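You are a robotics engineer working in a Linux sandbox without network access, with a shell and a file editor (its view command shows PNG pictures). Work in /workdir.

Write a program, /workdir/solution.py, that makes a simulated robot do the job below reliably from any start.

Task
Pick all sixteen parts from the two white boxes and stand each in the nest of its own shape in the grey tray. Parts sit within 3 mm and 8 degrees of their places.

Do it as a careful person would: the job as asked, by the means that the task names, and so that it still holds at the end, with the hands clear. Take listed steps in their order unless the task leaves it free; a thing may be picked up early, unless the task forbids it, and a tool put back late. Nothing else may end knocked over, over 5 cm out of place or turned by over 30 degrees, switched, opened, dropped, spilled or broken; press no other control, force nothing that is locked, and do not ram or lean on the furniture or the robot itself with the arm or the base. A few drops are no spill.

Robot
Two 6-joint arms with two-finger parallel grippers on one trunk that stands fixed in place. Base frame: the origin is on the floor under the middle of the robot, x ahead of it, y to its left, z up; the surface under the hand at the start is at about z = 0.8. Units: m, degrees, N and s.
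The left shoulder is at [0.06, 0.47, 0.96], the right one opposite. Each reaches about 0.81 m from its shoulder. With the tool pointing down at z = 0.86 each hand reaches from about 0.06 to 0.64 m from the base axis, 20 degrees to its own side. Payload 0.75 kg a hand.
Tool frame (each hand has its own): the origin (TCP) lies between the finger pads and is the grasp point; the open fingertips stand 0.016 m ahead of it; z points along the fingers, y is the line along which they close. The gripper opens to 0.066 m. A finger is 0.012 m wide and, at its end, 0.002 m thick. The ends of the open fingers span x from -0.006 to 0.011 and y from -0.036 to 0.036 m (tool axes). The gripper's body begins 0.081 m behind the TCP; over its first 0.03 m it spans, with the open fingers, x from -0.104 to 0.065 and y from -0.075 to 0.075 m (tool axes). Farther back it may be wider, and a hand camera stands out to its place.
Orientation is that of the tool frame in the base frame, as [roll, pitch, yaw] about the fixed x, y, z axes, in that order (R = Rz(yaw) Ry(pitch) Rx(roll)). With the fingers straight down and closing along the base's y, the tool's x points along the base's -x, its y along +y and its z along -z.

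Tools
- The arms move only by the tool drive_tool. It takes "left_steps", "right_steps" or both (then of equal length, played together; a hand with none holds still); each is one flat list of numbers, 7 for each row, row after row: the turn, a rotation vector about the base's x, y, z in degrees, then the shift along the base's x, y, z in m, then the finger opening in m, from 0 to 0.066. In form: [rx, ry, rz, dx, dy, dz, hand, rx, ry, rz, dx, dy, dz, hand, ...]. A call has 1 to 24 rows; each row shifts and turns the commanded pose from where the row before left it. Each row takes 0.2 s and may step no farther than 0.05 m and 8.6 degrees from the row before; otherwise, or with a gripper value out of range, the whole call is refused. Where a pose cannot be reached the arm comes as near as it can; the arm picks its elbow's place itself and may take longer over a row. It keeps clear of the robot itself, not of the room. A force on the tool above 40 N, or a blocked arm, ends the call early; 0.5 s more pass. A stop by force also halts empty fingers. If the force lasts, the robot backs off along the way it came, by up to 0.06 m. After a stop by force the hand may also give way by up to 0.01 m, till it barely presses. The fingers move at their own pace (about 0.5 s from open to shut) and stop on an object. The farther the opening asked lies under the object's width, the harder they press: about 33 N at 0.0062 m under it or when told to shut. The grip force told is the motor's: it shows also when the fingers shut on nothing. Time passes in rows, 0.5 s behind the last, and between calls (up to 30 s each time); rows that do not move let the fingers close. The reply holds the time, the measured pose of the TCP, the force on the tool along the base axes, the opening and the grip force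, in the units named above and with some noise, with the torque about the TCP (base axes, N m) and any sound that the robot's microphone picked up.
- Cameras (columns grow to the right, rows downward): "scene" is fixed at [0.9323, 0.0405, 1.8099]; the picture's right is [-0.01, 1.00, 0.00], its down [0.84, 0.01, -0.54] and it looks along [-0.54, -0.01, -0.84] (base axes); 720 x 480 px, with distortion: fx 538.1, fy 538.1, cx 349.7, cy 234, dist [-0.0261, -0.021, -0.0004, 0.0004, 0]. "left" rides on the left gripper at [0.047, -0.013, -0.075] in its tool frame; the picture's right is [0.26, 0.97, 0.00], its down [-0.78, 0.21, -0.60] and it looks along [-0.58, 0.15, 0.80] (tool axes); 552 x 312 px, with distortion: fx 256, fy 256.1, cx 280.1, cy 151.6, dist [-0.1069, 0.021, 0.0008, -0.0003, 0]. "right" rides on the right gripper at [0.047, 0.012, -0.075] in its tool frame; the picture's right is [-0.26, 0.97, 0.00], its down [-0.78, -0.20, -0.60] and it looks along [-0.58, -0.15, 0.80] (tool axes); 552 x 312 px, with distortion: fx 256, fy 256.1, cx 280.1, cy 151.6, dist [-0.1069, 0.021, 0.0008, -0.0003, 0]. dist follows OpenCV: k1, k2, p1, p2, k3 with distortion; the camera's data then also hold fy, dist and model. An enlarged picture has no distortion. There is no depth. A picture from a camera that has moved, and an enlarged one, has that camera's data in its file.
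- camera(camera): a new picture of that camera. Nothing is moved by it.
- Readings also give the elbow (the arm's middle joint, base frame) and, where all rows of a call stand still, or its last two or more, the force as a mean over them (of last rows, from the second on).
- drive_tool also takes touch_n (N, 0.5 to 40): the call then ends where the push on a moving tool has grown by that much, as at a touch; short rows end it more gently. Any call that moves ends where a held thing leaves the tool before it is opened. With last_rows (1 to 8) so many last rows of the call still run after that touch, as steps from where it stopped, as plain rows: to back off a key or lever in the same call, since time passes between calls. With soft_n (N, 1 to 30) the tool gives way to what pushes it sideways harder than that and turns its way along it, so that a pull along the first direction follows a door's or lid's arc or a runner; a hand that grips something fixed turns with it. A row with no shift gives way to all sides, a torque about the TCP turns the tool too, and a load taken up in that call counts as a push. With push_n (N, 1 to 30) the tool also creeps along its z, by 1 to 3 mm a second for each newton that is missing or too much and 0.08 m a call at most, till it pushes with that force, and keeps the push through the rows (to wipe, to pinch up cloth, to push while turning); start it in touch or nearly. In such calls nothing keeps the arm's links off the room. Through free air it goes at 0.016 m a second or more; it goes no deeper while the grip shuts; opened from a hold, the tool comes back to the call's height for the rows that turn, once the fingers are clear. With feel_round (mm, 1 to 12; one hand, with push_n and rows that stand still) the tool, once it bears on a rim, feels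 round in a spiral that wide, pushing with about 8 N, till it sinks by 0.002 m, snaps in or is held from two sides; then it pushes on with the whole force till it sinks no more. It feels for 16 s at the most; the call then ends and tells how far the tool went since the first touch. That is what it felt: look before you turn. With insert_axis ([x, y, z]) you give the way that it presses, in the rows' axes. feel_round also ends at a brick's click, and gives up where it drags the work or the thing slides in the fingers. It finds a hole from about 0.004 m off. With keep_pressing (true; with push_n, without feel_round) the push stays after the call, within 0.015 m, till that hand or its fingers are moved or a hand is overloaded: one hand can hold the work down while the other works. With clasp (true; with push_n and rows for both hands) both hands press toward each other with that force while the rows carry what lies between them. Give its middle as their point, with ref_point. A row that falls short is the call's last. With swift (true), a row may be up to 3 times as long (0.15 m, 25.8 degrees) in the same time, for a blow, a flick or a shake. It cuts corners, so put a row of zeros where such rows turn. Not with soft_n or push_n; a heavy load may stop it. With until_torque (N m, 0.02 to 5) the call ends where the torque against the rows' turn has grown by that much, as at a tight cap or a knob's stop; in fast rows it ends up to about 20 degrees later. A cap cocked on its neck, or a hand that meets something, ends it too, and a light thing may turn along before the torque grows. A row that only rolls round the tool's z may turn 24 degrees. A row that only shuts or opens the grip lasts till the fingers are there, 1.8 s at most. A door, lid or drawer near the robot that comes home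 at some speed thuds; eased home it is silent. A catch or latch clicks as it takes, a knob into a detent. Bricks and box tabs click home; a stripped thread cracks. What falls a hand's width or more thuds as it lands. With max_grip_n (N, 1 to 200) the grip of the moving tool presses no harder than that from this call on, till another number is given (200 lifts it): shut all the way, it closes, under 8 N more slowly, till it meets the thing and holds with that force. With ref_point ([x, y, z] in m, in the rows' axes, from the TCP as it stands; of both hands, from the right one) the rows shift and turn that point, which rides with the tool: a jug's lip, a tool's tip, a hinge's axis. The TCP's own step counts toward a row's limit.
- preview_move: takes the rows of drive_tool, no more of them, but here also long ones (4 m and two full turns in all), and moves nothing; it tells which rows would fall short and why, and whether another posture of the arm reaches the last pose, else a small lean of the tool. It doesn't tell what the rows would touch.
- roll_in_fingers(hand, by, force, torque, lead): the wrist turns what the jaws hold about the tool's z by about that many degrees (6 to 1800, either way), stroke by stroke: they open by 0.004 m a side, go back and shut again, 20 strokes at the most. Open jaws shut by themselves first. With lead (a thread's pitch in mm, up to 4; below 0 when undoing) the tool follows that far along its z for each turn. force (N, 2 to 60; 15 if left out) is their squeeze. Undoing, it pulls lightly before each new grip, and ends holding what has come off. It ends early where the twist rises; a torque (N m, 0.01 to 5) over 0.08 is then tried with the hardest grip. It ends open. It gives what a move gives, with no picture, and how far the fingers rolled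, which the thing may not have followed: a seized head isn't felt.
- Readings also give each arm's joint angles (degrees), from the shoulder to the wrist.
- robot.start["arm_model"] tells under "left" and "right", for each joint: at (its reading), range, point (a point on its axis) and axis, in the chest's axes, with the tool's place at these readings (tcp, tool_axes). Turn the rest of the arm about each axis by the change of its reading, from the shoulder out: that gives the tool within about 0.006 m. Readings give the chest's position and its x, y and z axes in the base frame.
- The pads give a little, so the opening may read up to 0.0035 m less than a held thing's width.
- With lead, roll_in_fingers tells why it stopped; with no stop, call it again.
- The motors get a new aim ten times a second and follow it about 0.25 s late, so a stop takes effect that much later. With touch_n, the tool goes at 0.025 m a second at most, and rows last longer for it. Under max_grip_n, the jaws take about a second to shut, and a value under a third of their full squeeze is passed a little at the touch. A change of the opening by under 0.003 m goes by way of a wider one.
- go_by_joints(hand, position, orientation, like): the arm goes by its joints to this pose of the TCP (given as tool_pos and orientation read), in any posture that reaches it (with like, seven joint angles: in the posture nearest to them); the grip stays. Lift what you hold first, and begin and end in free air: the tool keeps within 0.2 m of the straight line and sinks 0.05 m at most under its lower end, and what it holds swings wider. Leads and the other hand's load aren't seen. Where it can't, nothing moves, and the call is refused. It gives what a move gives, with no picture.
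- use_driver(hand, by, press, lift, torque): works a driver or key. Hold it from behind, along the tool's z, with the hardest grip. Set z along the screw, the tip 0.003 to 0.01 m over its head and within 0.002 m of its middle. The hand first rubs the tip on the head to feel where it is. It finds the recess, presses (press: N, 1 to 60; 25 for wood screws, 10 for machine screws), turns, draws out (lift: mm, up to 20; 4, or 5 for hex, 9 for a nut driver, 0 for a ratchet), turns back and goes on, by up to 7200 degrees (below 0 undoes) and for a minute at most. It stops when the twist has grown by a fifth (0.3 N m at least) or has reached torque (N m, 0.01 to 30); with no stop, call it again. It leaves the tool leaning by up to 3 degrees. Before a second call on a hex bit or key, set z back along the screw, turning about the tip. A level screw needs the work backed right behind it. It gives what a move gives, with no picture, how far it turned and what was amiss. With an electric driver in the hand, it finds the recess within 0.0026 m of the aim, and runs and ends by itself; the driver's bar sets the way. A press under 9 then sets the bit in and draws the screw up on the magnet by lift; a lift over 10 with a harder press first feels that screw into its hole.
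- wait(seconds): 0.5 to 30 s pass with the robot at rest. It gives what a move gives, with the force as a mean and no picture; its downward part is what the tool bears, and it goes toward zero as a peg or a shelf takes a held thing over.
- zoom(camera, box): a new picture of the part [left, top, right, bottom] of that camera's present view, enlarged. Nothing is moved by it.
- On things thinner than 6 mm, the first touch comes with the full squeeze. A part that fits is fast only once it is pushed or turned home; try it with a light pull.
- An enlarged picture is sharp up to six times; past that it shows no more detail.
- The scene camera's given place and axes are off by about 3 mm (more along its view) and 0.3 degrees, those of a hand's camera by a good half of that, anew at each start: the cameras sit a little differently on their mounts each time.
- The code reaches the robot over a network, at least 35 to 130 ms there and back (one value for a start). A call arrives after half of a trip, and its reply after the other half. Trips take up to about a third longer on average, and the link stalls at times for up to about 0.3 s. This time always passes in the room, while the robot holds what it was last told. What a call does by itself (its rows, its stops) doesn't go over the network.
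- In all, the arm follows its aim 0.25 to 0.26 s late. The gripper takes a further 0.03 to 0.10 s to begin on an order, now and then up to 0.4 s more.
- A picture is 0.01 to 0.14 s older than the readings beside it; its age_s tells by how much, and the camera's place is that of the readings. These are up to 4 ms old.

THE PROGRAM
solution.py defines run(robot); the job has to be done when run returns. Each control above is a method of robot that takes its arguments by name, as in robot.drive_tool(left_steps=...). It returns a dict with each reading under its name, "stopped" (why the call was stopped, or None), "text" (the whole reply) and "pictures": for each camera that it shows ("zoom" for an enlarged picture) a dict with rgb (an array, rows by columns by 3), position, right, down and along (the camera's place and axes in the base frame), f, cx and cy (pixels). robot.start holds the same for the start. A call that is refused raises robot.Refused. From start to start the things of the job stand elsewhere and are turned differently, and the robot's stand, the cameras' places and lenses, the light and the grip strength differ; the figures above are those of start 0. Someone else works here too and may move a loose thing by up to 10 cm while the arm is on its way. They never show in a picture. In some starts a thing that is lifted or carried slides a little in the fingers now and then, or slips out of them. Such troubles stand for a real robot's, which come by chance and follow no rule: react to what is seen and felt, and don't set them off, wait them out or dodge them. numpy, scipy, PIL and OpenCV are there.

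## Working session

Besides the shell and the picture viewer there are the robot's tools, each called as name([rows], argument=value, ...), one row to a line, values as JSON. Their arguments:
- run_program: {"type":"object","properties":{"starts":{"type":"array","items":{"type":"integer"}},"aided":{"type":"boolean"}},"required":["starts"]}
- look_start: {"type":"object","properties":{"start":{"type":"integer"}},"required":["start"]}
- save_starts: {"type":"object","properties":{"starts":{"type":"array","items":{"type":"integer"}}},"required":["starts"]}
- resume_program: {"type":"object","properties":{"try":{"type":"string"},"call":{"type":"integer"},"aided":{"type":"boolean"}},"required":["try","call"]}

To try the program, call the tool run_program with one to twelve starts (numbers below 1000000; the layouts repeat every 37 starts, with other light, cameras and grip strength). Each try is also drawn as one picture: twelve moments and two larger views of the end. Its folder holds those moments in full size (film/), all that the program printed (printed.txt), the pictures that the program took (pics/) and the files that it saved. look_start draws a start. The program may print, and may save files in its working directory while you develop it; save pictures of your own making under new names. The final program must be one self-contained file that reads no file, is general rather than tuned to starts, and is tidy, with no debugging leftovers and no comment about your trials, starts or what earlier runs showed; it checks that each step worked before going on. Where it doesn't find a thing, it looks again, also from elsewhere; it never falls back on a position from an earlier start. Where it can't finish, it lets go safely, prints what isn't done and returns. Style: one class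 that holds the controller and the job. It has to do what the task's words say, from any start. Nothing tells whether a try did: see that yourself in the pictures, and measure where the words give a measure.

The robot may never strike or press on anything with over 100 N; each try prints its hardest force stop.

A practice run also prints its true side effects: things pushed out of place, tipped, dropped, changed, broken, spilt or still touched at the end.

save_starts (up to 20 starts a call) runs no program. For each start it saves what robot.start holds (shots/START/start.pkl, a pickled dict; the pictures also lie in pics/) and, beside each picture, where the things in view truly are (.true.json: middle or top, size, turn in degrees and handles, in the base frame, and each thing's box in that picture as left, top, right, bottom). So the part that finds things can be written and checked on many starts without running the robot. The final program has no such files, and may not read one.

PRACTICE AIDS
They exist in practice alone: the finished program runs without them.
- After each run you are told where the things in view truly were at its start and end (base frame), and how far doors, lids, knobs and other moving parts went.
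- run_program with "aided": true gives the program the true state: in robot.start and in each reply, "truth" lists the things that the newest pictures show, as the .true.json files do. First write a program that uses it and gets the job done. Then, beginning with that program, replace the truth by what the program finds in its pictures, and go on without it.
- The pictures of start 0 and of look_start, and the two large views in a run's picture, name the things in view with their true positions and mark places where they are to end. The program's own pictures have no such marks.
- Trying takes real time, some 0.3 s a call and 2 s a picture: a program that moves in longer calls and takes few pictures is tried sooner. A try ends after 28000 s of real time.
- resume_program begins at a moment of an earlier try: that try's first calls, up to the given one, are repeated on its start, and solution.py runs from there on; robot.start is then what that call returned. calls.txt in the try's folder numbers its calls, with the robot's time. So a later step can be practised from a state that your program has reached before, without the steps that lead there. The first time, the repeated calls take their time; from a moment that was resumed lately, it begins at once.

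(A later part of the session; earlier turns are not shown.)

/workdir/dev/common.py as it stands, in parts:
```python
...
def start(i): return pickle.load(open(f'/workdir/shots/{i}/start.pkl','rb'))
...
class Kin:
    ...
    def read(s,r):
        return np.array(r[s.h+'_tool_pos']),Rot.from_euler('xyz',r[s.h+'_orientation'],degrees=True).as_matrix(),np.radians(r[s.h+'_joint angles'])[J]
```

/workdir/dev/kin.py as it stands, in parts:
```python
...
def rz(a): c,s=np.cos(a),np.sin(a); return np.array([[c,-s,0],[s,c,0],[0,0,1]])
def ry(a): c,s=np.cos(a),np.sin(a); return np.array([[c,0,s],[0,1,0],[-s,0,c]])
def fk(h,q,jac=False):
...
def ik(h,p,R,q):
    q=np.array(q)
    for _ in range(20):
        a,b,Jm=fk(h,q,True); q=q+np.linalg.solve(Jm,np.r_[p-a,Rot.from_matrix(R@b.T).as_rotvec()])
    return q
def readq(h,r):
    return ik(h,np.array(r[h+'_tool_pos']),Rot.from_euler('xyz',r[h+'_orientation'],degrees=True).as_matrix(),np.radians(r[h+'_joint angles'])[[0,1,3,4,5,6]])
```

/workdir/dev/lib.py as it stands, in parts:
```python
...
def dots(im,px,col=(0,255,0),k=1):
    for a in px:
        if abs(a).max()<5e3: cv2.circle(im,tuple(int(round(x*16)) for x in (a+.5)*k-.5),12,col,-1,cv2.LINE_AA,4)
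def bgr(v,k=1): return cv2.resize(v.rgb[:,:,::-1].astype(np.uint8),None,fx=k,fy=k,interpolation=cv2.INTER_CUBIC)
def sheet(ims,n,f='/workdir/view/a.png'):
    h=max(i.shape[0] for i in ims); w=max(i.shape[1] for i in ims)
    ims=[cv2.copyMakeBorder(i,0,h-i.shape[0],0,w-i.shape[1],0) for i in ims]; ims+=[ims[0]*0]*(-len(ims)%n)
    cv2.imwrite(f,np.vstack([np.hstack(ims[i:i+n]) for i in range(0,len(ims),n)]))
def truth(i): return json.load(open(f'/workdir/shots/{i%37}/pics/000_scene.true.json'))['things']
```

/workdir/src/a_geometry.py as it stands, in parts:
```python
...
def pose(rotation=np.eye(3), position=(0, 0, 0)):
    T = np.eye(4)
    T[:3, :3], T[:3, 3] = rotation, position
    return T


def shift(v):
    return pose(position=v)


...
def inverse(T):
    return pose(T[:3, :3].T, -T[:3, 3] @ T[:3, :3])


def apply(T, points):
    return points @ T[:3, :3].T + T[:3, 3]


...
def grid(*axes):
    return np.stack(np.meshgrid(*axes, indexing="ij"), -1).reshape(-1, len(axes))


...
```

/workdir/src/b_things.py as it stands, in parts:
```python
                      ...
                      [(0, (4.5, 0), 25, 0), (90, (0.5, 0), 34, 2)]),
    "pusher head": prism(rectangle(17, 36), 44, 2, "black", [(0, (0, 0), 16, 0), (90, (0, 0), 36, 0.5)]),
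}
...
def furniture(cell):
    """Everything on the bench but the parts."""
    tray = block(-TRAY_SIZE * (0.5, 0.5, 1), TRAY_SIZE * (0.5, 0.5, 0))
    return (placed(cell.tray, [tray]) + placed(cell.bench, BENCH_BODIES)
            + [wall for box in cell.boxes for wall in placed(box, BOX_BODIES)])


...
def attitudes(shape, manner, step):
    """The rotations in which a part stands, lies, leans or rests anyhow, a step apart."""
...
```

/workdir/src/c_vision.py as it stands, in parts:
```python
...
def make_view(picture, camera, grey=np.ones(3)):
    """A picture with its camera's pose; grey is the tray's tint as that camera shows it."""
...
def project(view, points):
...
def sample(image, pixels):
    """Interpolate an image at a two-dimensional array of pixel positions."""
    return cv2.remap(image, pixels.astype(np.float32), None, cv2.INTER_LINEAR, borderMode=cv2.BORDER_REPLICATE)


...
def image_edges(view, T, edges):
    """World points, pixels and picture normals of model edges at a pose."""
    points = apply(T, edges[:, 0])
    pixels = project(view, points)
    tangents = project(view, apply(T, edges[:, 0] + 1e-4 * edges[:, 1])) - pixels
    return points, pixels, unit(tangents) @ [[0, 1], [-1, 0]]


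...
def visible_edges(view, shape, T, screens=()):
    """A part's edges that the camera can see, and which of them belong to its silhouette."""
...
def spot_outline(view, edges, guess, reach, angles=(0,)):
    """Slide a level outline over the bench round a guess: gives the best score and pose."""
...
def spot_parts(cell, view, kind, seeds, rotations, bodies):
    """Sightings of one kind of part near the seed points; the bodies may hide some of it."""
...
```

```bash
cd /workdir && cat src/c_vision.py; cat dev/lib.py; cat dev/t12.py; cat dev/kin.py
```

```text
# ---------------------------------------------------------------- pictures

DIRECTIONS = 12
RANGE = 12
SEED_STEP = 30 * MM
LEVEL = np.array([0.02, 0.02, 1e-5, 1e-5, 1e-5, 0.3])
LOOSE = np.array([0.02, 0.02, 1e-5, 0.3, 0.3, 0.3])


def camera_pose(picture):
    axes = np.stack([picture["right"], picture["down"], picture["along"]], 1)
    return pose(Rotation.from_matrix(axes).as_matrix(), picture["position"])


def make_view(picture, camera, grey=np.ones(3)):
    """A picture with its camera's pose; grey is the tray's tint as that camera shows it."""
    rgb = picture["rgb"].astype(np.float32)
    return Record(camera=camera, f=np.array([picture["f"], picture.get("fy", picture["f"])]),
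                  centre=np.array([picture["cx"], picture["cy"]]), dist=picture.get("dist"), rgb=rgb,
                  size=np.array(rgb.shape[1::-1]), soft=cv2.GaussianBlur(np.sqrt(rgb + 8), (0, 0), 0.8),
                  grey=grey, maps={})


def project(view, points):
    local = apply(inverse(view.camera), points)
    xy = local[..., :2] / np.maximum(local[..., 2:], 1e-3)
    if view.dist is not None:
        k1, k2, p1, p2, k3 = view.dist
        xy = np.clip(xy, -3, 3)
        r = np.minimum((xy * xy).sum(-1, keepdims=True), 3)
        xy = xy * (1 + r * (k1 + r * (k2 + r * k3)) + 2 * (xy @ [p2, p1])[..., None]) + r * [p2, p1]
    return xy * view.f + view.centre


def in_picture(view, pixels, border=3):
    return ((pixels >= border) & (pixels < view.size - 1 - border)).all(-1)


def pixel_size(view, point):
    return max(apply(inverse(view.camera), point)[2], 0.02) / view.f[0]


def sample(image, pixels):
    """Interpolate an image at a two-dimensional array of pixel positions."""
    return cv2.remap(image, pixels.astype(np.float32), None, cv2.INTER_LINEAR, borderMode=cv2.BORDER_REPLICATE)


def ramp(value, zero, one):
    return np.clip((value - zero) / (one - zero), 0, 1)


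def edge_maps(view):
    """The grain of a view and, for each direction, each pixel's distance to an edge with that normal."""
    if "edges" not in view.maps:
        smooth = cv2.GaussianBlur(view.soft, (0, 0), 0.6)
        bands = np.dstack([smooth.mean(2), (smooth[..., 0] - smooth[..., 2]) / 2, (smooth[..., 0] - smooth[..., 1]) / 2])
        gx, gy = (cv2.Sobel(bands, cv2.CV_32F, *order, scale=1 / 8) for order in ((1, 0), (0, 1)))
        best = np.hypot(gx, gy).argmax(2)[..., None]
        gx, gy = (np.take_along_axis(g, best, 2)[..., 0] for g in (gx, gy))
        strength = np.hypot(gx, gy)
        grain = max(float(np.percentile(strength[strength > 1e-3], 30)), 0.015)
        thin = cv2.Canny(*((g * 1000).astype(np.int16) for g in (gx, gy)), 2000 * grain, 3500 * grain, L2gradient=True) > 0
        direction = np.arctan2(gy, gx) * DIRECTIONS / np.pi
        maps = []
        for i in range(DIRECTIONS):
            match = thin & (abs((direction - i + DIRECTIONS / 2) % DIRECTIONS - DIRECTIONS / 2) < 1.3)
            maps.append(np.minimum(cv2.distanceTransform((~match).astype(np.uint8), cv2.DIST_L2, 3), RANGE))
        view.maps["edges"] = grain, np.array(maps)
    return view.maps["edges"]


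def colour_map(view, colour):
    """How well each pixel suits a colour, from 0 to 1."""
    if colour not in view.maps:
        rgb = cv2.GaussianBlur(view.rgb, (0, 0), 1.0) / view.grey + 6
        red, blue = np.log(rgb[..., 0] / rgb[..., 1]), np.log(rgb[..., 2] / rgb[..., 1])
        light = rgb.max(2) / np.percentile(rgb[::4, ::4, 1], 80)
        view.maps[colour] = {
            "red": lambda: ramp(red, 0.3, 0.6) * ramp(red + 2 * blue, -0.2, 0.1),
            "green": lambda: ramp(-red, 0.1, 0.3) * ramp(-blue, 0.05, 0.2),
            "blue": lambda: ramp(blue - red, 0.25, 0.55) * ramp(blue, 0.1, 0.25),
            "yellow": lambda: ramp(red - blue, 0.36, 0.56) * ramp(-blue, 0.18, 0.32) * ramp(red, 0.7, 0.5),
            "black": lambda: ramp(light, 0.75, 0.5) * ramp(np.hypot(red, blue), 0.35, 0.2),
            "steel": lambda: ramp(light, 0.1, 0.25) * ramp(np.hypot(red, blue), 0.6, 0.4),
        }[colour]().astype(np.float32)
    return view.maps[colour]


def image_edges(view, T, edges):
    """World points, pixels and picture normals of model edges at a pose."""
    points = apply(T, edges[:, 0])
    pixels = project(view, points)
    tangents = project(view, apply(T, edges[:, 0] + 1e-4 * edges[:, 1])) - pixels
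    return points, pixels, unit(tangents) @ [[0, 1], [-1, 0]]


def nearest_edges(view, pixels, normals, reach, signed):
    """The offset along each normal to the likeliest edge, and how far it can be trusted."""
    steps = np.arange(-reach - 1.25, reach + 1.3, 0.25)
    profile = sample(view.soft, pixels[:, None] + normals[:, None] * steps[:, None])
    if signed:
        profile = profile * (profile / profile.max(1, keepdims=True)) ** 3 / 4
    slope = (profile[:, 6:] - profile[:, :-6]) / 1.5
    slope = slope.mean(2) if signed else np.sqrt((slope ** 2).mean(2))
    slope, steps = slope / edge_maps(view)[0], steps[4:-4]
    before, middle, after = slope[:, :-2], slope[:, 1:-1], slope[:, 2:]
    peaks = np.where((middle >= before) & (middle > after) & (middle > 1.5), middle, 0)
    pick = np.arange(len(pixels)), (np.sqrt(peaks) * np.exp(-(steps / reach) ** 2)).argmax(1)
    bend = np.minimum((before + after - 2 * middle)[pick], -1e-6)
    offsets = steps[pick[1]] + 0.25 * np.clip((before - after)[pick] / (2 * bend), -0.5, 0.5)
    return offsets, ramp(peaks[pick], 1.5, 6) * in_picture(view, pixels)


def fit(view, edges_at, T, spread, reaches, prior=None, pivot=None, signed=False):
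    """Move a pose until the model's edges lie on the picture's.

    spread holds the expected shift and turn (about the pivot) from the prior pose; reaches holds the search
    distance in pixels for each round. Signed edges are dark on their left and light on their right.
    """
    prior = T if prior is None else prior
    anchor = shift(apply(inverse(T), T[:3, 3] if pivot is None else pivot))
    stiffness = np.diag(1 / np.square(spread))
    for reach in reaches:
        edges = edges_at(T)
        if len(edges) < 6:
            break
        points, pixels, normals = image_edges(view, T, edges)
        offsets, trust = nearest_edges(view, pixels, normals, reach, signed)
        centre = (T @ anchor)[:3, 3]
        pull = np.stack([((project(view, points + 1e-5 * axis) - pixels) * normals).sum(1) / 1e-5 for axis in (X, Y, Z)], 1)
        jacobian = np.hstack([pull, np.cross(points - centre, pull)])
        back = stiffness @ difference(prior @ anchor, T @ anchor)
        step = np.zeros(6)
        for scale in (0.8, 0.5, 0.35, 0.35):
            weights = trust / (1 + ((offsets - jacobian @ step) / (scale * reach)) ** 2) ** 2
            step = np.linalg.solve(jacobian.T * weights @ jacobian + stiffness, jacobian.T * weights @ offsets + back)
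        T = motion(step, centre) @ T
    return T


def gather(view, image, pixels, moves, layers=0):
    """An image's values at the pixels, for each of a number of moves of them all."""
    pixels, moves = np.rint(np.clip(pixels, -9999, 9999)).astype(np.int32), np.rint(moves).astype(np.int32)
    width, height = view.size
    columns = np.clip(pixels[:, 0] + moves[:, :1], 0, width - 1)
    rows = np.clip(pixels[:, 1] + moves[:, 1:], 0, height - 1)
    return image.ravel()[(rows + layers * height) * width + columns]


def edge_support(view, pixels, normals, moves, tolerance):
    """The share of model edges that lie near picture edges of their direction, for each move."""
    layers = np.rint(np.arctan2(normals[:, 1], normals[:, 0]) * DIRECTIONS / np.pi).astype(np.int32) % DIRECTIONS
    gaps = gather(view, edge_maps(view)[1], pixels, moves, layers)
    return np.maximum(1 - (gaps / np.float32(tolerance)) ** 2, 0).mean(1)


def visible_edges(view, shape, T, screens=()):
    """A part's edges that the camera can see, and which of them belong to its silhouette."""
    eye = apply(inverse(T), view.camera[:3, 3])
    first, second = (((eye - shape.edges[:, 0]) * shape.edges[:, i]).sum(1) > 0 for i in (2, 3))
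    seen = np.flatnonzero((first != second) | (first & shape.sharp))
    if len(shape.bodies) > 1:
        seen = seen[~hidden(shape.edges[seen, 0], eye, shape.bodies, -1.05 * CHAMFER)]
    if screens:
        seen = seen[~hidden(apply(T, shape.edges[seen, 0]), view.camera[:3, 3], screens)]
    return shape.edges[seen], (first != second)[seen]


def part_scores(view, shape, T, moves, tolerance, screens=()):
    """How well a part at a pose explains the picture, from 0 to 1, for each move in pixels."""
    edges, silhouette = visible_edges(view, shape, T, screens)
    _, pixels, normals = image_edges(view, T, edges)
    shown = in_picture(view, pixels)
    if (silhouette & shown).sum() < 12:
        return np.zeros(len(moves))
    stride = 1 if len(moves) == 1 else 2
    outline, middle = pixels[silhouette & shown][::2 * stride], project(view, T[:3, 3])
    colours = colour_map(view, shape.colour)
    inside = gather(view, colours, middle + 0.8 * (outline - middle), moves).mean(1)
    scores = np.zeros(len(moves))
    live = inside > 0.3
    if live.any():
        scores[live] = edge_support(view, pixels[shown][::stride], normals[shown][::stride], moves[live], tolerance)
        if shape.colour != "steel":
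            outside = gather(view, colours, middle + 1.25 * (outline - middle), moves[live]).mean(1)
            scores[live] = 0.75 * scores[live] + 0.25 * (inside[live] - outside)
    return scores * ramp(inside, 0.1, 0.7)


def match_part(view, shape, guesses, window, spread, screens=(), keep=3, prior=None):
    """Search round each guessed pose and refine the best few: gives (score, pose) pairs, best first."""
    trials = []
    for T in guesses:
        size = pixel_size(view, T[:3, 3])
        step = max(2, round(1.2 * MM / size))
        line = np.arange(-round(window / size / step), round(window / size / step) + 1) * step
        moves = grid(line, line)
        scores = part_scores(view, shape, T, moves, 1.6 * step)
        trials.append((scores.max(), T, moves[scores.argmax()], step))
    results = []
    for score, guess, move, step in sorted(trials, key=lambda trial: -trial[0])[:keep]:
        if score < 0.3:
            break
        across = view.camera[:3, :2].T * MM
        rates = project(view, guess[:3, 3] + across) - project(view, guess[:3, 3])
        T = shift(move @ np.linalg.inv(rates) @ across) @ guess
        T = fit(view, lambda P: visible_edges(view, shape, P, screens)[0], T, spread,
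                (2 * step, 1.5 * step, 1.5 * step, 2.5, 2, 2), prior)
        results.append((part_scores(view, shape, T, np.zeros((1, 2)), max(2.2, 0.7 * step), screens)[0], T))
    return sorted(results, key=lambda result: -result[0])


def top_view(view, image, low, high, z, step):
    """An image of a view redrawn as seen from above at height z; rows run along x."""
    xs, ys = np.arange(low[0], high[0], step), np.arange(low[1], high[1], step)
    return sample(image, project(view, grid(xs, ys, [z])).reshape(len(xs), len(ys), 2))


def spot_tray(view):
    """The tray's rough pose, from its pattern of nests, and the quality of that match."""
    low, high, step, half = np.array([0.0, -0.6]), np.array([0.95, 0.6]), 2.5 * MM, 80
    light = top_view(view, np.log(view.rgb.mean(2) + 8), low, high, TRAY_Z, step)
    marks = np.minimum(abs(light - cv2.medianBlur((light * 40).astype(np.uint8), 25) / np.float32(40)), 0.4)
    best = (-1, None)
    for angle in np.arange(0, 360, 3) * DEG:
        pattern, plate = np.zeros((2, 2 * half + 1, 2 * half + 1), np.float32)
        for image, outlines in ((pattern, MOUTHS), (plate, [at_height(rectangle(*TRAY_SIZE[:2] - 12 * MM), 0)])):
            corners = [np.rint(16 * (apply(turn(Z * angle), o)[:, 1::-1] / step + half)).astype(np.int32) for o in outlines]
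            cv2.fillPoly(image, corners, 1, shift=4)
        kernel = pattern / pattern.sum() - (plate - pattern) / (plate - pattern).sum()
        _, score, _, (column, row) = cv2.minMaxLoc(cv2.matchTemplate(marks, kernel, cv2.TM_CCORR))
        if score / 0.4 > best[0]:
            best = score / 0.4, shift(np.r_[low + (np.array([row, column]) + half) * step, TRAY_Z]) @ turn(Z * angle)
    return best


def spot_outline(view, edges, guess, reach, angles=(0,)):
    """Slide a level outline over the bench round a guess: gives the best score and pose."""
    size = pixel_size(view, guess[:3, 3])
    line = np.arange(-reach, reach + size, 1.5 * size)
    offsets = grid(line, line, [0])
    best = (-1, guess)
    for angle in angles:
        T = guess @ turn(Z * angle)
        points, _, normals = image_edges(view, T, edges)
        pixels = project(view, points + offsets[:, None])
        scores = edge_support(view, pixels, normals, np.zeros((1, 2)), 2.0)
        if scores.max() > best[0]:
            best = scores.max(), shift(offsets[scores.argmax()]) @ T
    return best[0], fit(view, lambda _: edges, best[1], LEVEL, (3, 2, 2))


def grounded(cell, view, shape, T):
    """Slide a part along the line of sight until it rests on the surface under it."""
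    ray = T[:3, 3] - view.camera[:3, 3]
    for z in (TRAY_Z, BENCH_Z + 6 * MM, BENCH_Z + BOX_WALL, BENCH_Z):
        moved = shift(ray * (z - lowest(shape, T)) / ray[2]) @ T
        if floor_height(cell, moved[:3, 3]) > z - 0.5 * MM:
            break
    return moved


def spot_parts(cell, view, kind, seeds, rotations, bodies):
    """Sightings of one kind of part near the seed points; the bodies may hide some of it."""
    shape = KINDS[kind]
    pixels = project(view, seeds)
    blur = 7 * MM / pixel_size(view, seeds.mean(0))
    tinted = sample(cv2.GaussianBlur(colour_map(view, shape.colour), (0, 0), blur), pixels[None])[0] > 0.12
    found = []
    for seed in seeds[tinted & in_picture(view, pixels)]:
        screens = [body for body in bodies if hidden(seed[None], view.camera[:3, 3], [body], 40 * MM)[0]]
        guesses = [grounded(cell, view, shape, shift(seed) @ rotations[0]) @ inverse(rotations[0]) @ R for R in rotations]
        for _, T in match_part(view, shape, guesses, 0.55 * SEED_STEP, LEVEL if tilt(rotations[0]) < DEG else LOOSE)[:1]:
            T = grounded(cell, view, shape, T)
            for score, T in settle_part(view, shape, T, screens):
                found.append(Record(kind=kind, shape=shape, pose=grounded(cell, view, shape, T), score=score))
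    return found


def settle_part(view, shape, T, screens):
    """Fit a part freely and level: gives the level fit, unless the free one is clearly better."""
    fits = match_part(view, shape, [T], 0, LOOSE, screens)
    if fits and tilt(fits[0][1]) < 25 * DEG:
        free = fits[0][1]
        level = motion(np.r_[0, 0, 0, aligning(free[:3, 2] * np.sign(free[2, 2]), Z)], free[:3, 3]) @ free
        for score, level in match_part(view, shape, [T if tilt(T) < DEG else level], 0, LEVEL, screens):
            if tilt(free) < 6 * DEG or score > fits[0][0] - 0.06:
                return [(score, level)]
    return fits


import glob,pickle,json,time
for _f in sorted(glob.glob('/workdir/src/[a-z]_*.py')): exec(compile(open(_f).read(),_f,'exec'))
np.set_printoptions(suppress=True,linewidth=200,precision=2)
def dots(im,px,col=(0,255,0),k=1):
    for a in px:
        if abs(a).max()<5e3: cv2.circle(im,tuple(int(round(x*16)) for x in (a+.5)*k-.5),12,col,-1,cv2.LINE_AA,4)
def bgr(v,k=1): return cv2.resize(v.rgb[:,:,::-1].astype(np.uint8),None,fx=k,fy=k,interpolation=cv2.INTER_CUBIC)
def sheet(ims,n,f='/workdir/view/a.png'):
    h=max(i.shape[0] for i in ims); w=max(i.shape[1] for i in ims)
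    ims=[cv2.copyMakeBorder(i,0,h-i.shape[0],0,w-i.shape[1],0) for i in ims]; ims+=[ims[0]*0]*(-len(ims)%n)
    cv2.imwrite(f,np.vstack([np.hstack(ims[i:i+n]) for i in range(0,len(ims),n)]))
def truth(i): return json.load(open(f'/workdir/shots/{i%37}/pics/000_scene.true.json'))['things']
from lib import *
import sys
E=np.vstack(MOUTH_EDGES)
cal=pickle.load(open('dev/scenecal.pkl','rb'))
for s in map(int,sys.argv[1:]):
    st,o,m,full,_=pickle.load(open(f'runs/008_start{s}/out.pkl','rb'))
    C,T=cal[s]; t0=time.time()
    v=make_view(full['pictures']['scene'],C)
    g=np.median(sample(v.rgb,project(v,apply(T,grid([-.028,.028],np.linspace(-.15,.15,30),[0])))[None])[0],0); g/=g.mean()
    sb,B=spot_outline(v,BENCH_EDGES,shift(np.r_[T[:2,3]-[.16,.59],.8]),.15)
    bx=[spot_outline(v,BOX_EDGES,B@shift([.145,y,0]),.06,np.arange(-8,9,2)*DEG) for y in(.28,.905)]
    cell=Record(tray=T,bench=B,boxes=[b for _,b in bx]); F=furniture(cell)
    print(s,'bench',round(sb,2),B[:2,3]*1e3,[(round(float(a),2),apply(inverse(B),b[:3,3])[:2].round(3).tolist(),round(b[1,0]/DEG)) for a,b in bx],round(time.time()-t0,1))
    found=[]
    for c,z in o:
        if not z: continue
        v=make_view(z['pictures']['zoom'],C,g); seeds=grid(np.arange(-.12,.121,.03)+c[0],np.arange(-.09,.091,.03)+c[1],[.822]); b=apply(inverse(B),seeds)
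        seeds=seeds[(b[:,0]>-.01)&(b[:,1]>0)&(b[:,1]<1.21)&((b[:,0]<.295)|((b[:,0]<.45)&(b[:,1]<.47)&(b[:,1]>.12)))]
        if len(seeds)==0: continue
        for k in KINDS: found+=spot_parts(cell,v,k,seeds,attitudes(KINDS[k],'standing',15*DEG),F)
    found.sort(key=lambda f:-f.score); kept=[]
    for f in found:
        if all(np.linalg.norm((f.pose-k.pose)[:3,3])>.018 for k in kept): kept.append(f)
    line=''
    for k in KINDS:
        tr=[t for t in truth(s) if t['name']==k]; n=len(tr) or 1; line+=k.split()[0]+':'
        for f in [f for f in kept if f.kind==k][:n+1]:
            d=min([np.linalg.norm(f.pose[:2,3]-t['centre'][:2]) for t in tr]+[1]); line+=' %d%s'%(f.score*100,'' if d<.008 else '?')
        line+=' | '
    print(line,round(time.time()-t0))
import numpy as np, cv2
from scipy.spatial.transform import Rotation as Rot
def rz(a): c,s=np.cos(a),np.sin(a); return np.array([[c,-s,0],[s,c,0],[0,0,1]])
def ry(a): c,s=np.cos(a),np.sin(a); return np.array([[c,0,s],[0,1,0],[-s,0,c]])
def fk(h,q,jac=False):
    sg=1 if h=='left' else -1
    p=np.array([0.06,0.47*sg,0.96]); R=np.eye(3); ax=[];pt=[]
    for i,(k,d) in enumerate([('z',[0,0,0]),('y',[0.05955,0,0.3]),('y',[0,0,0.2]),('z',[0,0,0.1]),('y',[0,0,0.07]),('z',[0,0,0.1298])]):
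        ax.append(-sg*R[:,2] if k=='z' else R[:,1]); pt.append(p)
        R=R@(rz(-sg*q[i]) if k=='z' else ry(q[i])); p=p+R@d
    if jac:
        ax=np.array(ax);pt=np.array(pt); return p,R,np.vstack([np.cross(ax,p-pt).T,ax.T])
    return p,R
def ik(h,p,R,q):
    q=np.array(q)
    for _ in range(20):
        a,b,Jm=fk(h,q,True); q=q+np.linalg.solve(Jm,np.r_[p-a,Rot.from_matrix(R@b.T).as_rotvec()])
    return q
def readq(h,r):
    return ik(h,np.array(r[h+'_tool_pos']),Rot.from_euler('xyz',r[h+'_orientation'],degrees=True).as_matrix(),np.radians(r[h+'_joint angles'])[[0,1,3,4,5,6]])
```

View /workdir/start0/pics/000_scene.png

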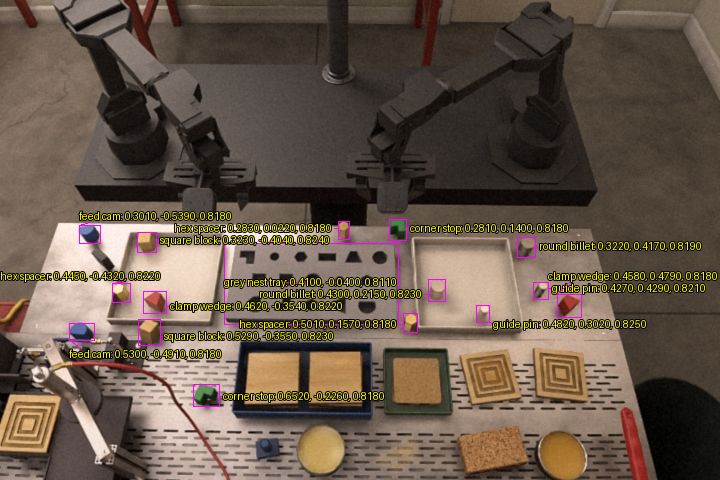

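View /workdir/start0/pics/000_right.png

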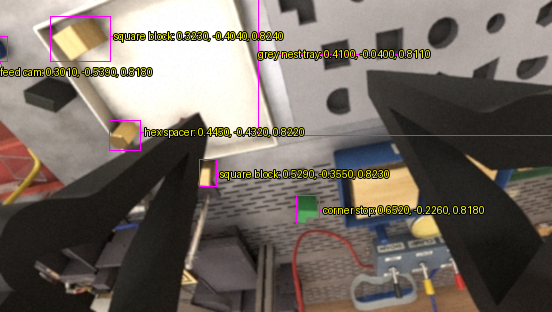

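```bash
cd /workdir && cat solution.py && cat dev/t6.py dev/vis0.py dev/t11.py && python3 - <<'E'
import re
s=open('src/c_vision.py').read()
s=s.replace("pixels[:, 0] + moves[:, :1]","pixels[..., 0] + moves[:, :1]").replace("pixels[:, 1] + moves[:, 1:]","pixels[..., 1] + moves[:, 1:]")
open('src/c_vision.py','w').write(s)
E
time python3 dev/t12.py 37 1 4
```

```text
import numpy as np, cv2
from scipy.spatial.transform import Rotation as Rot
def rz(a): c,s=np.cos(a),np.sin(a); return np.array([[c,-s,0],[s,c,0],[0,0,1]])
def ry(a): c,s=np.cos(a),np.sin(a); return np.array([[c,0,s],[0,1,0],[-s,0,c]])
def fk(h,q,jac=False):
    sg=1 if h=='left' else -1
    p=np.array([0.06,0.47*sg,0.96]); R=np.eye(3); ax=[];pt=[]
    for i,(k,d) in enumerate([('z',[0,0,0]),('y',[0.05955,0,0.3]),('y',[0,0,0.2]),('z',[0,0,0.1]),('y',[0,0,0.07]),('z',[0,0,0.1298])]):
        ax.append(-sg*R[:,2] if k=='z' else R[:,1]); pt.append(p)
        R=R@(rz(-sg*q[i]) if k=='z' else ry(q[i])); p=p+R@d
    if jac:
        ax=np.array(ax);pt=np.array(pt); return p,R,np.vstack([np.cross(ax,p-pt).T,ax.T])
    return p,R
def ik(h,p,R,q):
    q=np.array(q)
    for _ in range(20):
        a,b,Jm=fk(h,q,True); q=q+np.linalg.solve(Jm,np.r_[p-a,Rot.from_matrix(R@b.T).as_rotvec()])
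    return q
def readq(h,r):
    return ik(h,np.array(r[h+'_tool_pos']),Rot.from_euler('xyz',r[h+'_orientation'],degrees=True).as_matrix(),np.radians(r[h+'_joint angles'])[[0,1,3,4,5,6]])
import pickle
def run(robot):
    H=('left','right')
    Q={h:readq(h,robot.start) for h in H}
    def go(T,w=0.066):
        n=max(int(np.abs(T[h]-Q[h]).max()/np.radians(4))+1 for h in T); rows={}
        for h in T:
            P=[fk(h,Q[h]+(T[h]-Q[h])*i/n) for i in range(n+1)]
            rows[h]=[[*Rot.from_matrix(b[1]@a[1].T).as_rotvec(degrees=True),*(b[0]-a[0]),w] for a,b in zip(P,P[1:])]
        for i in range(0,n,24):
            r=robot.drive_tool(**{h+'_steps':[float(x) for x in np.ravel(rows[h][i:i+24])] for h in T})
        Q.update(T); return r
    r=go({h:np.radians([0,-36,125,0,91,0]) for h in H})
    sc=robot.start['pictures']['scene']; t=np.array([x for x in robot.start['truth'] if 'tray' in x['name']][0]['centre'])
    def zoom(lo,hi):
        c=np.array([[x,y,z] for x in(lo[0],hi[0]) for y in(lo[1],hi[1]) for z in(lo[2],hi[2])])-sc['position']
        u=np.clip(sc['cx']+sc['f']*(c@sc['right'])/(c@sc['along']),0,720); v=np.clip(sc['cy']+sc['f']*(c@sc['down'])/(c@sc['along']),0,480)
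        if np.ptp(u)<20 or np.ptp(v)<20: return None
        return robot.zoom(camera='scene',box=[u.min(),v.min(),u.max(),v.max()])
    out=[]
    for x in(-0.08,0.17):
        for y in np.arange(-2.5,3)*0.21:
            if x>0 and y>0.4: pass
            c=t+[x,y,0]; out.append((c,zoom(c-[.155,.135,.011],c+[.155,.135,.035])))
    m=zoom(t+[.05,-.6,0],t+[.33,-.15,.22])
    full=robot.camera(camera='scene')
    pickle.dump((robot.start,out,m,full,robot.camera(camera='right')),open('out.pkl','wb'))
from vis0 import *
from scipy.optimize import least_squares
res=pickle.load(open('dev/cal.pkl','rb'))
def model(h,q,x):
    p,R,Jm=fk(h,q,True)
    lev=-Jm[2]  # gravity lever of TCP
    q=q+x[:6]+x[18:24]*lev
    return ex(x[12:18])@pose(*fk(h,q)[::-1])@ex(x[6:12])
for h in('left','right'):
    D=[r for r in res if r[0]==h and r[3]>130]
    for name,on in(('off',[0]),('off+tool',[0,1]),('off+grav',[0,3]),('off+tool+grav',[0,1,3]),('all',[0,1,2,3])):
        sig=np.r_[[.04]*6,[.003]*3+[.005]*3,[.002]*3+[.003]*3,[.03]*6]*np.repeat([1 if i in on else 1e-3 for i in range(4)],6)
        def f(z):
            return np.r_[np.concatenate([np.r_[(model(h,q,z*sig)-G)[:3,3]/5e-4,lg(model(h,q,z*sig)@np.linalg.inv(G))[3:]/0.003] for _,q,G,n in D]),z]
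        z=least_squares(f,np.zeros(24)).x; r=f(z)[:-24].reshape(-1,6)*([.5]*3+[.17]*3); x=z*sig
        print(h,name,'rms',r.std(0),'off',np.degrees(x[:6]),'tool',x[6:9]*1e3,np.degrees(x[9:12]),'grav',np.degrees(x[18:]))
from common import *
from kin import *
def ngon(r,n,a0=0): a=a0+np.arange(n)*2*np.pi/n; return r*np.c_[np.cos(a),np.sin(a)]
a=np.linspace(-1,1,17)*np.arccos(-8/17)
SH={'hex':(ngon(13,6),36),'billet':(ngon(15,24),38),'pin':(ngon(9,24),42),'square':(ngon(13*2**.5,4,np.pi/4),40),
 'corner':(np.array([[0,0],[30,0],[30,15],[15,15],[15,30],[0,30]])-12.5,36),'wedge':(np.array([[13,-17],[13,17],[-13,7],[-13,-7.]]),36),
 'cam':(17*np.c_[np.cos(a),np.sin(a)],36),'key':(np.array([[8.5,-18],[8.5,18],[-8.5,18],[-8.5,-18]]),36)}
SH={k:(p/1e3,h/1e3) for k,(p,h) in SH.items()}
NESTS=[('corner',-56,-140,-90),('pin',-56,-84,0),('hex',-56,-28,90),('key',-56,28,0),('wedge',-56,84,0),('billet',-56,140,0),
('square',0,-112,0),('square',0,-56,0),('billet',0,0,0),('pin',0,56,0),('hex',0,112,0),
('cam',56,-112,-90),('corner',56,-56,180),('hex',56,0,0),('wedge',56,56,90),('cam',56,112,0)]
def grow(P,d):
    e=np.roll(P,-1,0)-P; n=np.c_[e[:,1],-e[:,0]]/np.linalg.norm(e,axis=1)[:,None]; m=np.roll(n,1,0)
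    return P+d*(n+m)/(1+(n*m).sum(1))[:,None]
def sample(P,step):
    X=[];T=[];I=[]
    for i,(a,b) in enumerate(zip(P,np.roll(P,-1,0))):
        L=np.linalg.norm(b-a); n=max(1,round(L/step))
        for t in (np.arange(n)+.5)/n: X.append(a+t*(b-a)); T.append((b-a)/L); I.append(i)
    return np.array(X),np.array(T),np.array(I)
def traymodel(step=0.004):
    X=[];T=[];I=[]
    for i,(k,x,y,a) in enumerate(NESTS):
        p,t,e=sample(grow(SH[k][0],0.0015)@rz(np.radians(a))[:2,:2].T+np.array([x,y])/1e3,step); X.append(p);T.append(t);I+=[(i,j) for j in e]
    X=np.vstack(X);T=np.vstack(T); z=np.zeros((len(X),1)); return np.hstack([X,z]),np.hstack([T,z]),np.array(I)
def pose(R,p): T=np.eye(4);T[:3,:3]=R;T[:3,3]=p; return T
def cam(p): return pose(camR(p),p['position'])
def pj(p,c):
    z=np.maximum(c[...,2],1e-3); x,y=c[...,0]/z,c[...,1]/z
    if 'dist' in p:
        k1,k2,p1,p2,k3=p['dist']; r=np.minimum(x*x+y*y,3); g=1+k1*r+k2*r*r
        x,y=x*g+2*p1*x*y+p2*(r+2*x*x),y*g+p1*(r+2*y*y)+2*p2*x*y
    return np.stack([p['f']*x+p['cx'],p.get('fy',p['f'])*y+p['cy']],-1)
def samp(im,uv):
    sh=uv.shape[:-1]; uv=uv.astype(np.float32).reshape(-1,sh[-1],2)
    return cv2.remap(im,uv,None,cv2.INTER_LINEAR,borderMode=cv2.BORDER_REPLICATE).reshape(sh+im.shape[2:])
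def ex(d): return pose(rod(d[3:]),d[:3])
def lg(T): return np.r_[T[:3,3],Rot.from_matrix(T[:3,:3]).as_rotvec()]
TX,TT,TI=traymodel()
def fit_tray(p,T,coarse=True,sp=0.012,sr=0.06):
    """T: tray in camera"""
    L=np.log(cv2.cvtColor(p['rgb'],cv2.COLOR_RGB2GRAY).astype(np.float32)+8); H,W=L.shape
    rng=np.random.default_rng(0); N=np.c_[TT[:,1],-TT[:,0],0*TT[:,0]]
    if coarse:
        Lb=cv2.GaussianBlur(L,(0,0),1.5); k=slice(0,None,2)
        D=rng.normal(size=(4000,6))*([sp]*3+[sr]*3)
        for it,off in enumerate([6,6,5,5,4,4,3,3,2,2]):
            R=Rot.from_rotvec(D[:,3:]).as_matrix()
            def at(X): return pj(p,(X@T[:3,:3].T+T[:3,3])@R.transpose(0,2,1)+D[:,None,:3])
            a,b=at(TX[k]+N[k]*off/1e3),at(TX[k]-N[k]*off/1e3)
            ok=(a[...,0]>0)&(a[...,0]<W)&(a[...,1]>0)&(a[...,1]<H)
            s=(np.clip(samp(Lb,a)-samp(Lb,b),-.1,.4)*ok).sum(1)
            E=D[np.argsort(-s)[:30]]
            D=np.vstack([E,E[rng.integers(0,30,700)]+rng.multivariate_normal(np.zeros(6),np.cov(E.T)*0.4,700)])
        T=ex(E[0])@T
    Lb=cv2.GaussianBlur(np.exp(L),(0,0),0.7)
    for rad in (8,6,4,3,2.5,2.5):
        C=TX@T[:3,:3].T+T[:3,3]; u=pj(p,C); t=pj(p,C+TT@T[:3,:3].T*1e-4)-u; t/=np.linalg.norm(t,axis=1)[:,None]+1e-12; n=np.c_[-t[:,1],t[:,0]]
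        s=np.arange(-rad-1,rad+1.01,.25); v=samp(Lb,u[:,None]+n[:,None]*s[None,:,None]); g=(v[:,6:]-v[:,:-6])/v.max(1)[:,None]; s=s[3:-3]
        j=g.argmax(1); e=s[j]; ok=(g.max(1)>.12)&(j>0)&(j<len(s)-1)&(u[:,0]>3)&(u[:,0]<W-3)&(u[:,1]>3)&(u[:,1]<H-3)
        Jm=np.stack([((pj(p,C+(np.eye(3)[i] if i<3 else np.cross(np.eye(3)[i-3],C))*1e-5)-u)*n).sum(1)/1e-5 for i in range(6)],1)
        d=np.zeros(6)
        for _ in range(5):
            r=e-Jm@d; w=ok/(1+(r/(rad/5))**2)**2; d=np.linalg.solve(Jm.T*w@Jm+np.eye(6)*1e3,Jm.T*w@e)
        T=ex(d)@T
    good=ok&(abs(r)<1)
    return T,good.sum(),r[good].std(),u,r*C[:,2]/p['f'],ok
from lib import *
from scipy.optimize import least_squares
E=np.vstack(MOUTH_EDGES)
cal=pickle.load(open('dev/scenecal.pkl','rb')); cor=pickle.load(open('dev/corners.pkl','rb'))
ims=[];ims2=[]
def lines(im,v,bodies,k):
    for b in bodies:
        px=project(v,b.corners)*k; cv2.polylines(im,[cv2.convexHull((px*16).astype(np.int32))],True,(0,255,0),1,cv2.LINE_AA,4)
for s in [37,4,6,35]:
    st,o,m,full,_=pickle.load(open(f'runs/008_start{s}/out.pkl','rb'))
    C,T=cal[s]; B=shift(np.r_[np.round((cor[s][:2]-[.26,-.632])/.05)*.05+[.26,-.632],.8])
    v=make_view(m['pictures']['zoom'],C)
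    B1=fit(v,lambda T:BENCH_EDGES,B,[.01,.01,1e-5,1e-5,1e-5,.003],(6,4,3,2,2)); print(s,(B1-B)[:3,3]*1e3,B1[1,0]/DEG)
    im=(255*(bgr(v,2)/255.)**.7).astype(np.uint8); lines(im,v,placed(B1,BENCH_BODIES)+placed(B1@shift([.140,.277,0]),BOX_BODIES),2)
    c=(project(v,apply(B1,np.array([.27,.24,.04])))*2).astype(int); c=np.clip(c,[350,260],[1090,700]); ims.append(im[c[1]-260:c[1]+260,c[0]-350:c[0]+350])
sheet(ims,2)
37 bench 0.76 [ 259.49 -630.13] [(0.69, [0.142, 0.288], 0), (0.76, [0.149, 0.905], 0)] 1.2
hex: 82 80 62 | round: 86 77 77? | guide: 89 78 49? | square: 80 70 | corner: 87 80 | clamp: 89 78 43? | feed: 93 89 0? | pusher: 86? 64? |  19
1 bench 0.62 [ 311.9  -584.64] [(0.82, [0.158, 0.284], 0), (0.7, [0.151, 0.908], 0)] 1.0
hex: 89 88 66 | round: 81 78 49? | guide: 84 79 61? | square: 79 75 53? | corner: 90 84 | clamp: 88 85 41? | feed: 80 69? | pusher: 80? 62? |  22
4 bench 0.69 [ 258.38 -630.33] [(0.76, [0.15, 0.275], 0), (0.73, [0.152, 0.902], 0)] 1.2
hex: 87 84 81 | round: 77 71 65? | guide: 73 71 65? | square: 72 66 | corner: 82 81 | clamp: 95 86 | feed: 86 85 8? | pusher: 87? 49? |  18
real	1m0.053s
user	0m58.827s
sys	0m0.914s
```

```bash
cd /workdir && (python3 dev/t12.py 5 6 9 12 20 > /tmp/a.txt & python3 dev/t12.py 23 28 31 35 > /tmp/b.txt; wait; cat /tmp/a.txt /tmp/b.txt)
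```

```text
5 bench 0.64 [ 359.52 -681.66] [(0.78, [0.151, 0.277], 0), (0.77, [0.149, 0.906], 0)] 0.7
hex: 90 81 80 | round: 85 81 62? | guide: 77 70 51? | square: 86 40? 25? | corner: 94 85 35? | clamp: 89 84 50? | feed: 89 89 0? | pusher: 85? 67? |  20
6 bench 0.71 [ 260.87 -681.45] [(0.84, [0.149, 0.276], 0), (0.78, [0.148, 0.906], 0)] 1.0
hex: 87 86 81 | round: 81 80 59? | guide: 81 76 49? | square: 87 77 | corner: 90 87 | clamp: 88 87 33? | feed: 87 79 0? | pusher: 63? 61? |  18
9 bench 0.75 [ 311.   -530.64] [(0.72, [0.154, 0.286], 0), (0.78, [0.149, 0.909], 0)] 1.6
hex: 85 80 72 | round: 80 72 46? | guide: 72 70 54? | square: 83 69 | corner: 89 84 | clamp: 88 87 | feed: 89 77 0? | pusher: 80? 67? |  19
12 bench 0.73 [ 260.72 -481.12] [(0.83, [0.152, 0.277], 0), (0.79, [0.149, 0.905], 0)] 0.8
hex: 82 80 77 | round: 83 81 55? | guide: 85 79 50? | square: 75 | corner: 84 82 | clamp: 86 79 | feed: 83 81 0? | pusher: 84? 51? |  17
20 bench 0.79 [ 308.06 -579.88] [(0.7, [0.157, 0.287], -2), (0.78, [0.15, 0.904], 0)] 1.2
hex: 90 65 | round: 82 73 57? | guide: 83 81 58? | square: 83 77 | corner: 88 82 | clamp: 91 85 | feed: 87 83 0? | pusher: 89? 52? |  17
23 bench 0.69 [ 306.4  -679.37] [(0.74, [0.15, 0.274], 0), (0.78, [0.154, 0.91], 2)] 0.9
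hex: 93 81 71 | round: 73 72 50? | guide: 78 76 46? | square: 76 67 | corner: 86 86 | clamp: 81 35 | feed: 89 0? | pusher: 93? 78? |  18
28 bench 0.66 [ 208.63 -581.22] [(0.84, [0.152, 0.276], 0), (0.76, [0.15, 0.904], 0)] 0.8
hex: 82 81 80 | round: 100? 80 78 | guide: 94? 78 76 | square: 73 | corner: 88 86 | clamp: 89 86 56? | feed: 93 91 36? | pusher: 81? 55? |  24
31 bench 0.58 [ 357.4  -679.97] [(0.77, [0.149, 0.274], 0), (0.75, [0.15, 0.912], 0)] 1.4
hex: 88 85 82 | round: 88 76 67? | guide: 82 74 68? | square: 84 71 0? | corner: 88 84 | clamp: 92 86 | feed: 88 85 61? | pusher: 89? 86? |  22
35 bench 0.59 [ 307.21 -679.28] [(0.77, [0.147, 0.277], -1), (0.68, [0.149, 0.903], 0)] 0.7
hex: 90 69 | round: 83 75 54? | guide: 81 79 43? | square: 90 86 | corner: 93 76 | clamp: 92 80 46? | feed: 92 90? 0? | pusher: 86? 74? |  20
```

```bash
cd /workdir && cat > dev/t13.py <<'E'
from lib import *
import sys
cal=pickle.load(open('dev/scenecal.pkl','rb'))
ims=[]
for s in map(int,sys.argv[2:]):
    st,o,m,full,_=pickle.load(open(f'runs/008_start{s}/out.pkl','rb'))
    C,T=cal[s]; t0=time.time()
    v=make_view(full['pictures']['scene'],C)
    g=np.median(sample(v.rgb,project(v,apply(T,grid([-.028,.028],np.linspace(-.15,.15,30),[0])))[None])[0],0); g/=g.mean()
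    sb,B=spot_outline(v,BENCH_EDGES,shift(np.r_[T[:2,3]-[.16,.59],.8]),.15)
    bx=[spot_outline(v,BOX_EDGES,B@shift([.145,y,0]),.06,np.arange(-8,9,2)*DEG) for y in(.28,.905)]
    cell=Record(tray=T,bench=B,boxes=[b for _,b in bx]); F=furniture(cell)
    found=[]
    for c,z in o:
        if not z: continue
        v=make_view(z['pictures']['zoom'],C,g); seeds=grid(np.arange(-.12,.121,.03)+c[0],np.arange(-.09,.091,.03)+c[1],[.822]); b=apply(inverse(B),seeds)
        seeds=seeds[(b[:,0]>-.01)&(b[:,1]>0)&(b[:,1]<1.21)&((b[:,0]<.295)|((b[:,0]<.45)&(b[:,1]<.47)&(b[:,1]>.12)))]
        if len(seeds)==0: continue
        for k in KINDS:
            for f in spot_parts(cell,v,k,seeds,attitudes(KINDS[k],'standing',15*DEG),F): f.view=v; found.append(f)
    found.sort(key=lambda f:-f.score); kept=[]
    for f in found:
        if all(np.linalg.norm((f.pose-k.pose)[:3,3])>.018 for k in kept): kept.append(f)
    for k in KINDS:
        tr=[t for t in truth(s) if t['name']==k]; n=len(tr) or 1
        for i,f in enumerate([f for f in kept if f.kind==k][:n+1]):
            d=min([np.linalg.norm(f.pose[:2,3]-t['centre'][:2]) for t in tr]+[1]); ok=d<.008 or (k=='pusher head' and i==0)
            if (ok and f.score<.73) or (not ok and f.score>.6):
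                v=f.view; im=(255*(bgr(v,1)/255.)**.7).astype(np.uint8); dots(im,image_edges(v,f.pose,visible_edges(v,f.shape,f.pose)[0])[1][::2],(0,255,0) if ok else (0,0,255))
                im=cv2.getRectSubPix(im,(170,170),tuple(map(float,project(v,f.pose[:3,3])))); cv2.putText(im,f'{s} {k[:5]} {f.score:.2f}',(2,12),0,.45,(255,0,255),1); ims.append(im)
sheet(ims,8,f'view/{sys.argv[1]}.png')
E
(python3 dev/t13.py a 37 1 4 5 6 9 & python3 dev/t13.py b 12 20 23 28 31 35; wait)
```

```text
(no output)
```

View /workdir/view/a.png

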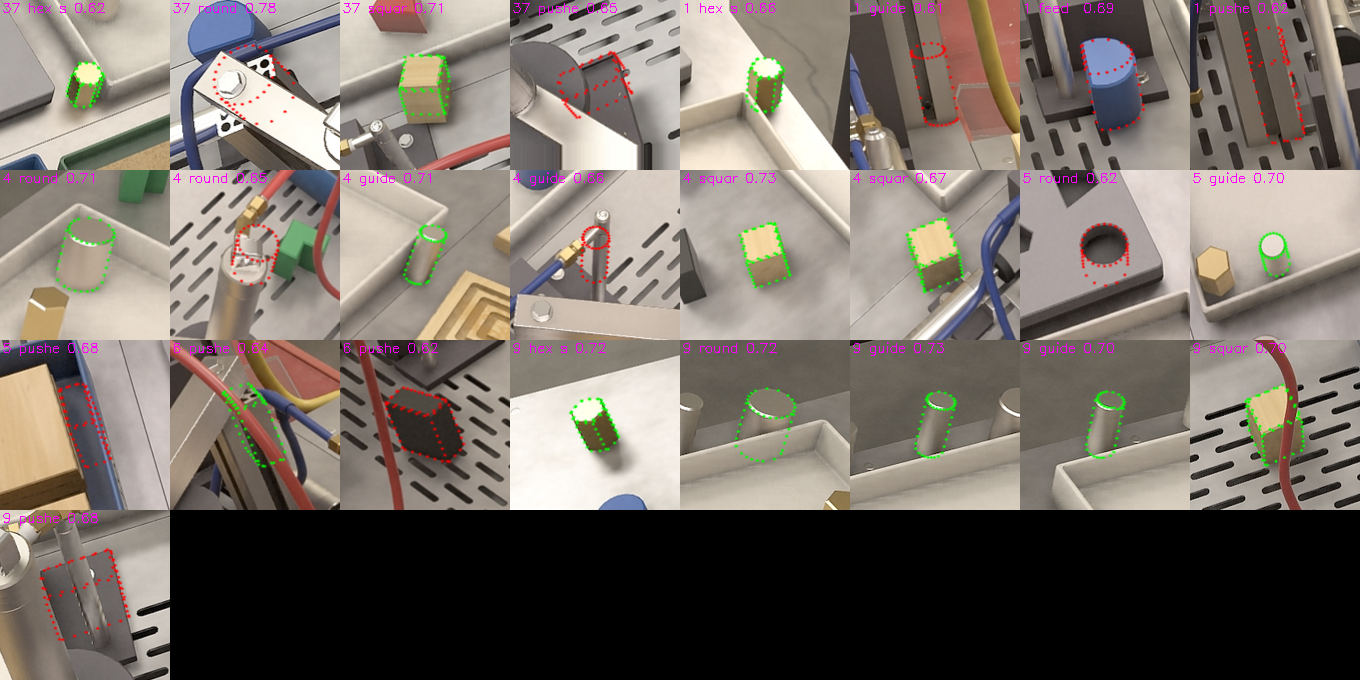

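View /workdir/view/b.png

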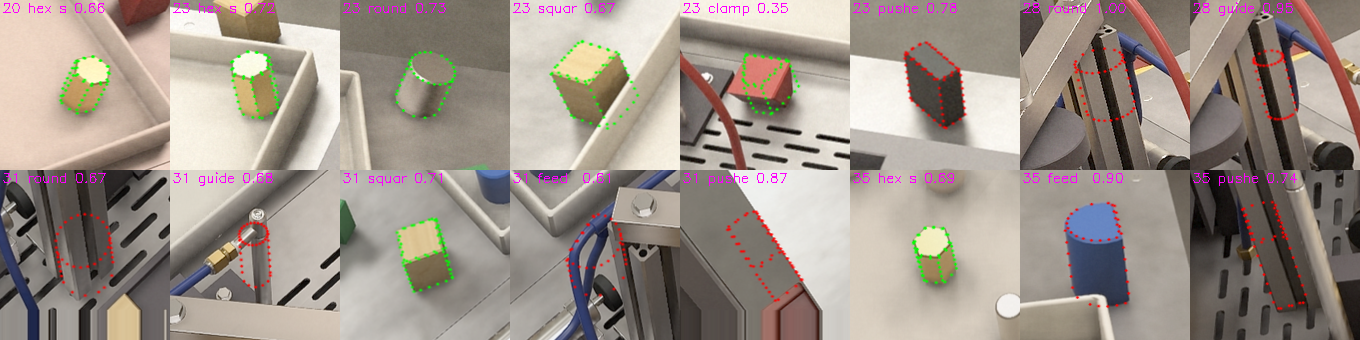

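```bash
cd /workdir && cp solution.py dev/exp_survey.py && python3 - <<'E'
head=open('dev/kin.py').read()
body='''
import pickle
def run(robot):
    H=('left','right')
    Q={h:readq(h,robot.start) for h in H}
    def play(paths,w=0.03):
        rows={}
        for h,p in paths.items():
            P=[fk(h,q) for q in [Q[h]]+list(p)]; Q[h]=p[-1]
            rows[h]=[[*Rot.from_matrix(b[1]@a[1].T).as_rotvec(degrees=True),*(b[0]-a[0]),w] for a,b in zip(P,P[1:])]
            n=len(p)
        for i in range(0,n,24):
            r=robot.drive_tool(**{h+'_steps':[float(x) for x in np.ravel(rows[h][i:i+24])] for h in rows})
        return r
    def go(T):
        n=max(int(np.abs(T[h]-Q[h]).max()/np.radians(4))+1 for h in T)
        return play({h:[Q[h]+(T[h]-Q[h])*i/n for i in range(1,n+1)] for h in T})
    base={'left':ik('left',np.array([.42,.25,.90]),rz(-.5)@ry(np.pi),Q['left']),'right':ik('right',np.array([.45,-.1,.90]),rz(.7)@ry(np.pi),Q['right'])}
    go(base)
    rng=np.random.default_rng(int(robot.start['left_tool_pos'][0]*1e4)); log=[]
    D=np.radians([.12,.7,.45,.15,.2,.15]); one=np.radians(1)
    prof={'a':lambda s:[-s*(2*D+one),-s*(2*D+one),0*s,0*s],
          'b':lambda s:[-s*(2*D+2*one),-s*(2*D+2*one),0*s,0*s],
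          'c':lambda s:[-s*(2*D+2*one),-s*(2*D+2*one),-s*one*1.2,-s*one*.6,0*s,0*s],
          'd':lambda s:[-s*(2*D+one),0*s],
          'e':lambda s:[(-1)**i*s*(D+one*.8)*(1-i/8) for i in range(9)]}
    s=np.array([1,-1,-1,1,1,1.])
    for name,f in prof.items():
        for i in range(10):
            T={h:base[h]+rng.uniform(-1,1,6)*one*.4 for h in H}
            r=play({h:[T[h]+d for d in f(s)] for h in H})
            log.append((name,T,{h:readq(h,r) for h in H}))
            if i%3==0:
                r=robot.wait(seconds=1.5); log.append((name+'w',log[-1][2],{h:readq(h,r) for h in H}))
    for name in sorted({l[0] for l in log}):
        for h in H:
            e=np.degrees([l[2][h]-l[1][h] for l in log if l[0]==name])[1:]
            print(name,h[0],e.mean(0).round(2),e.std(0).round(3))
    pickle.dump(log,open('out.pkl','wb'))
'''
open('solution.py','w').write(head+body)
E
```

```text
(no output)
```

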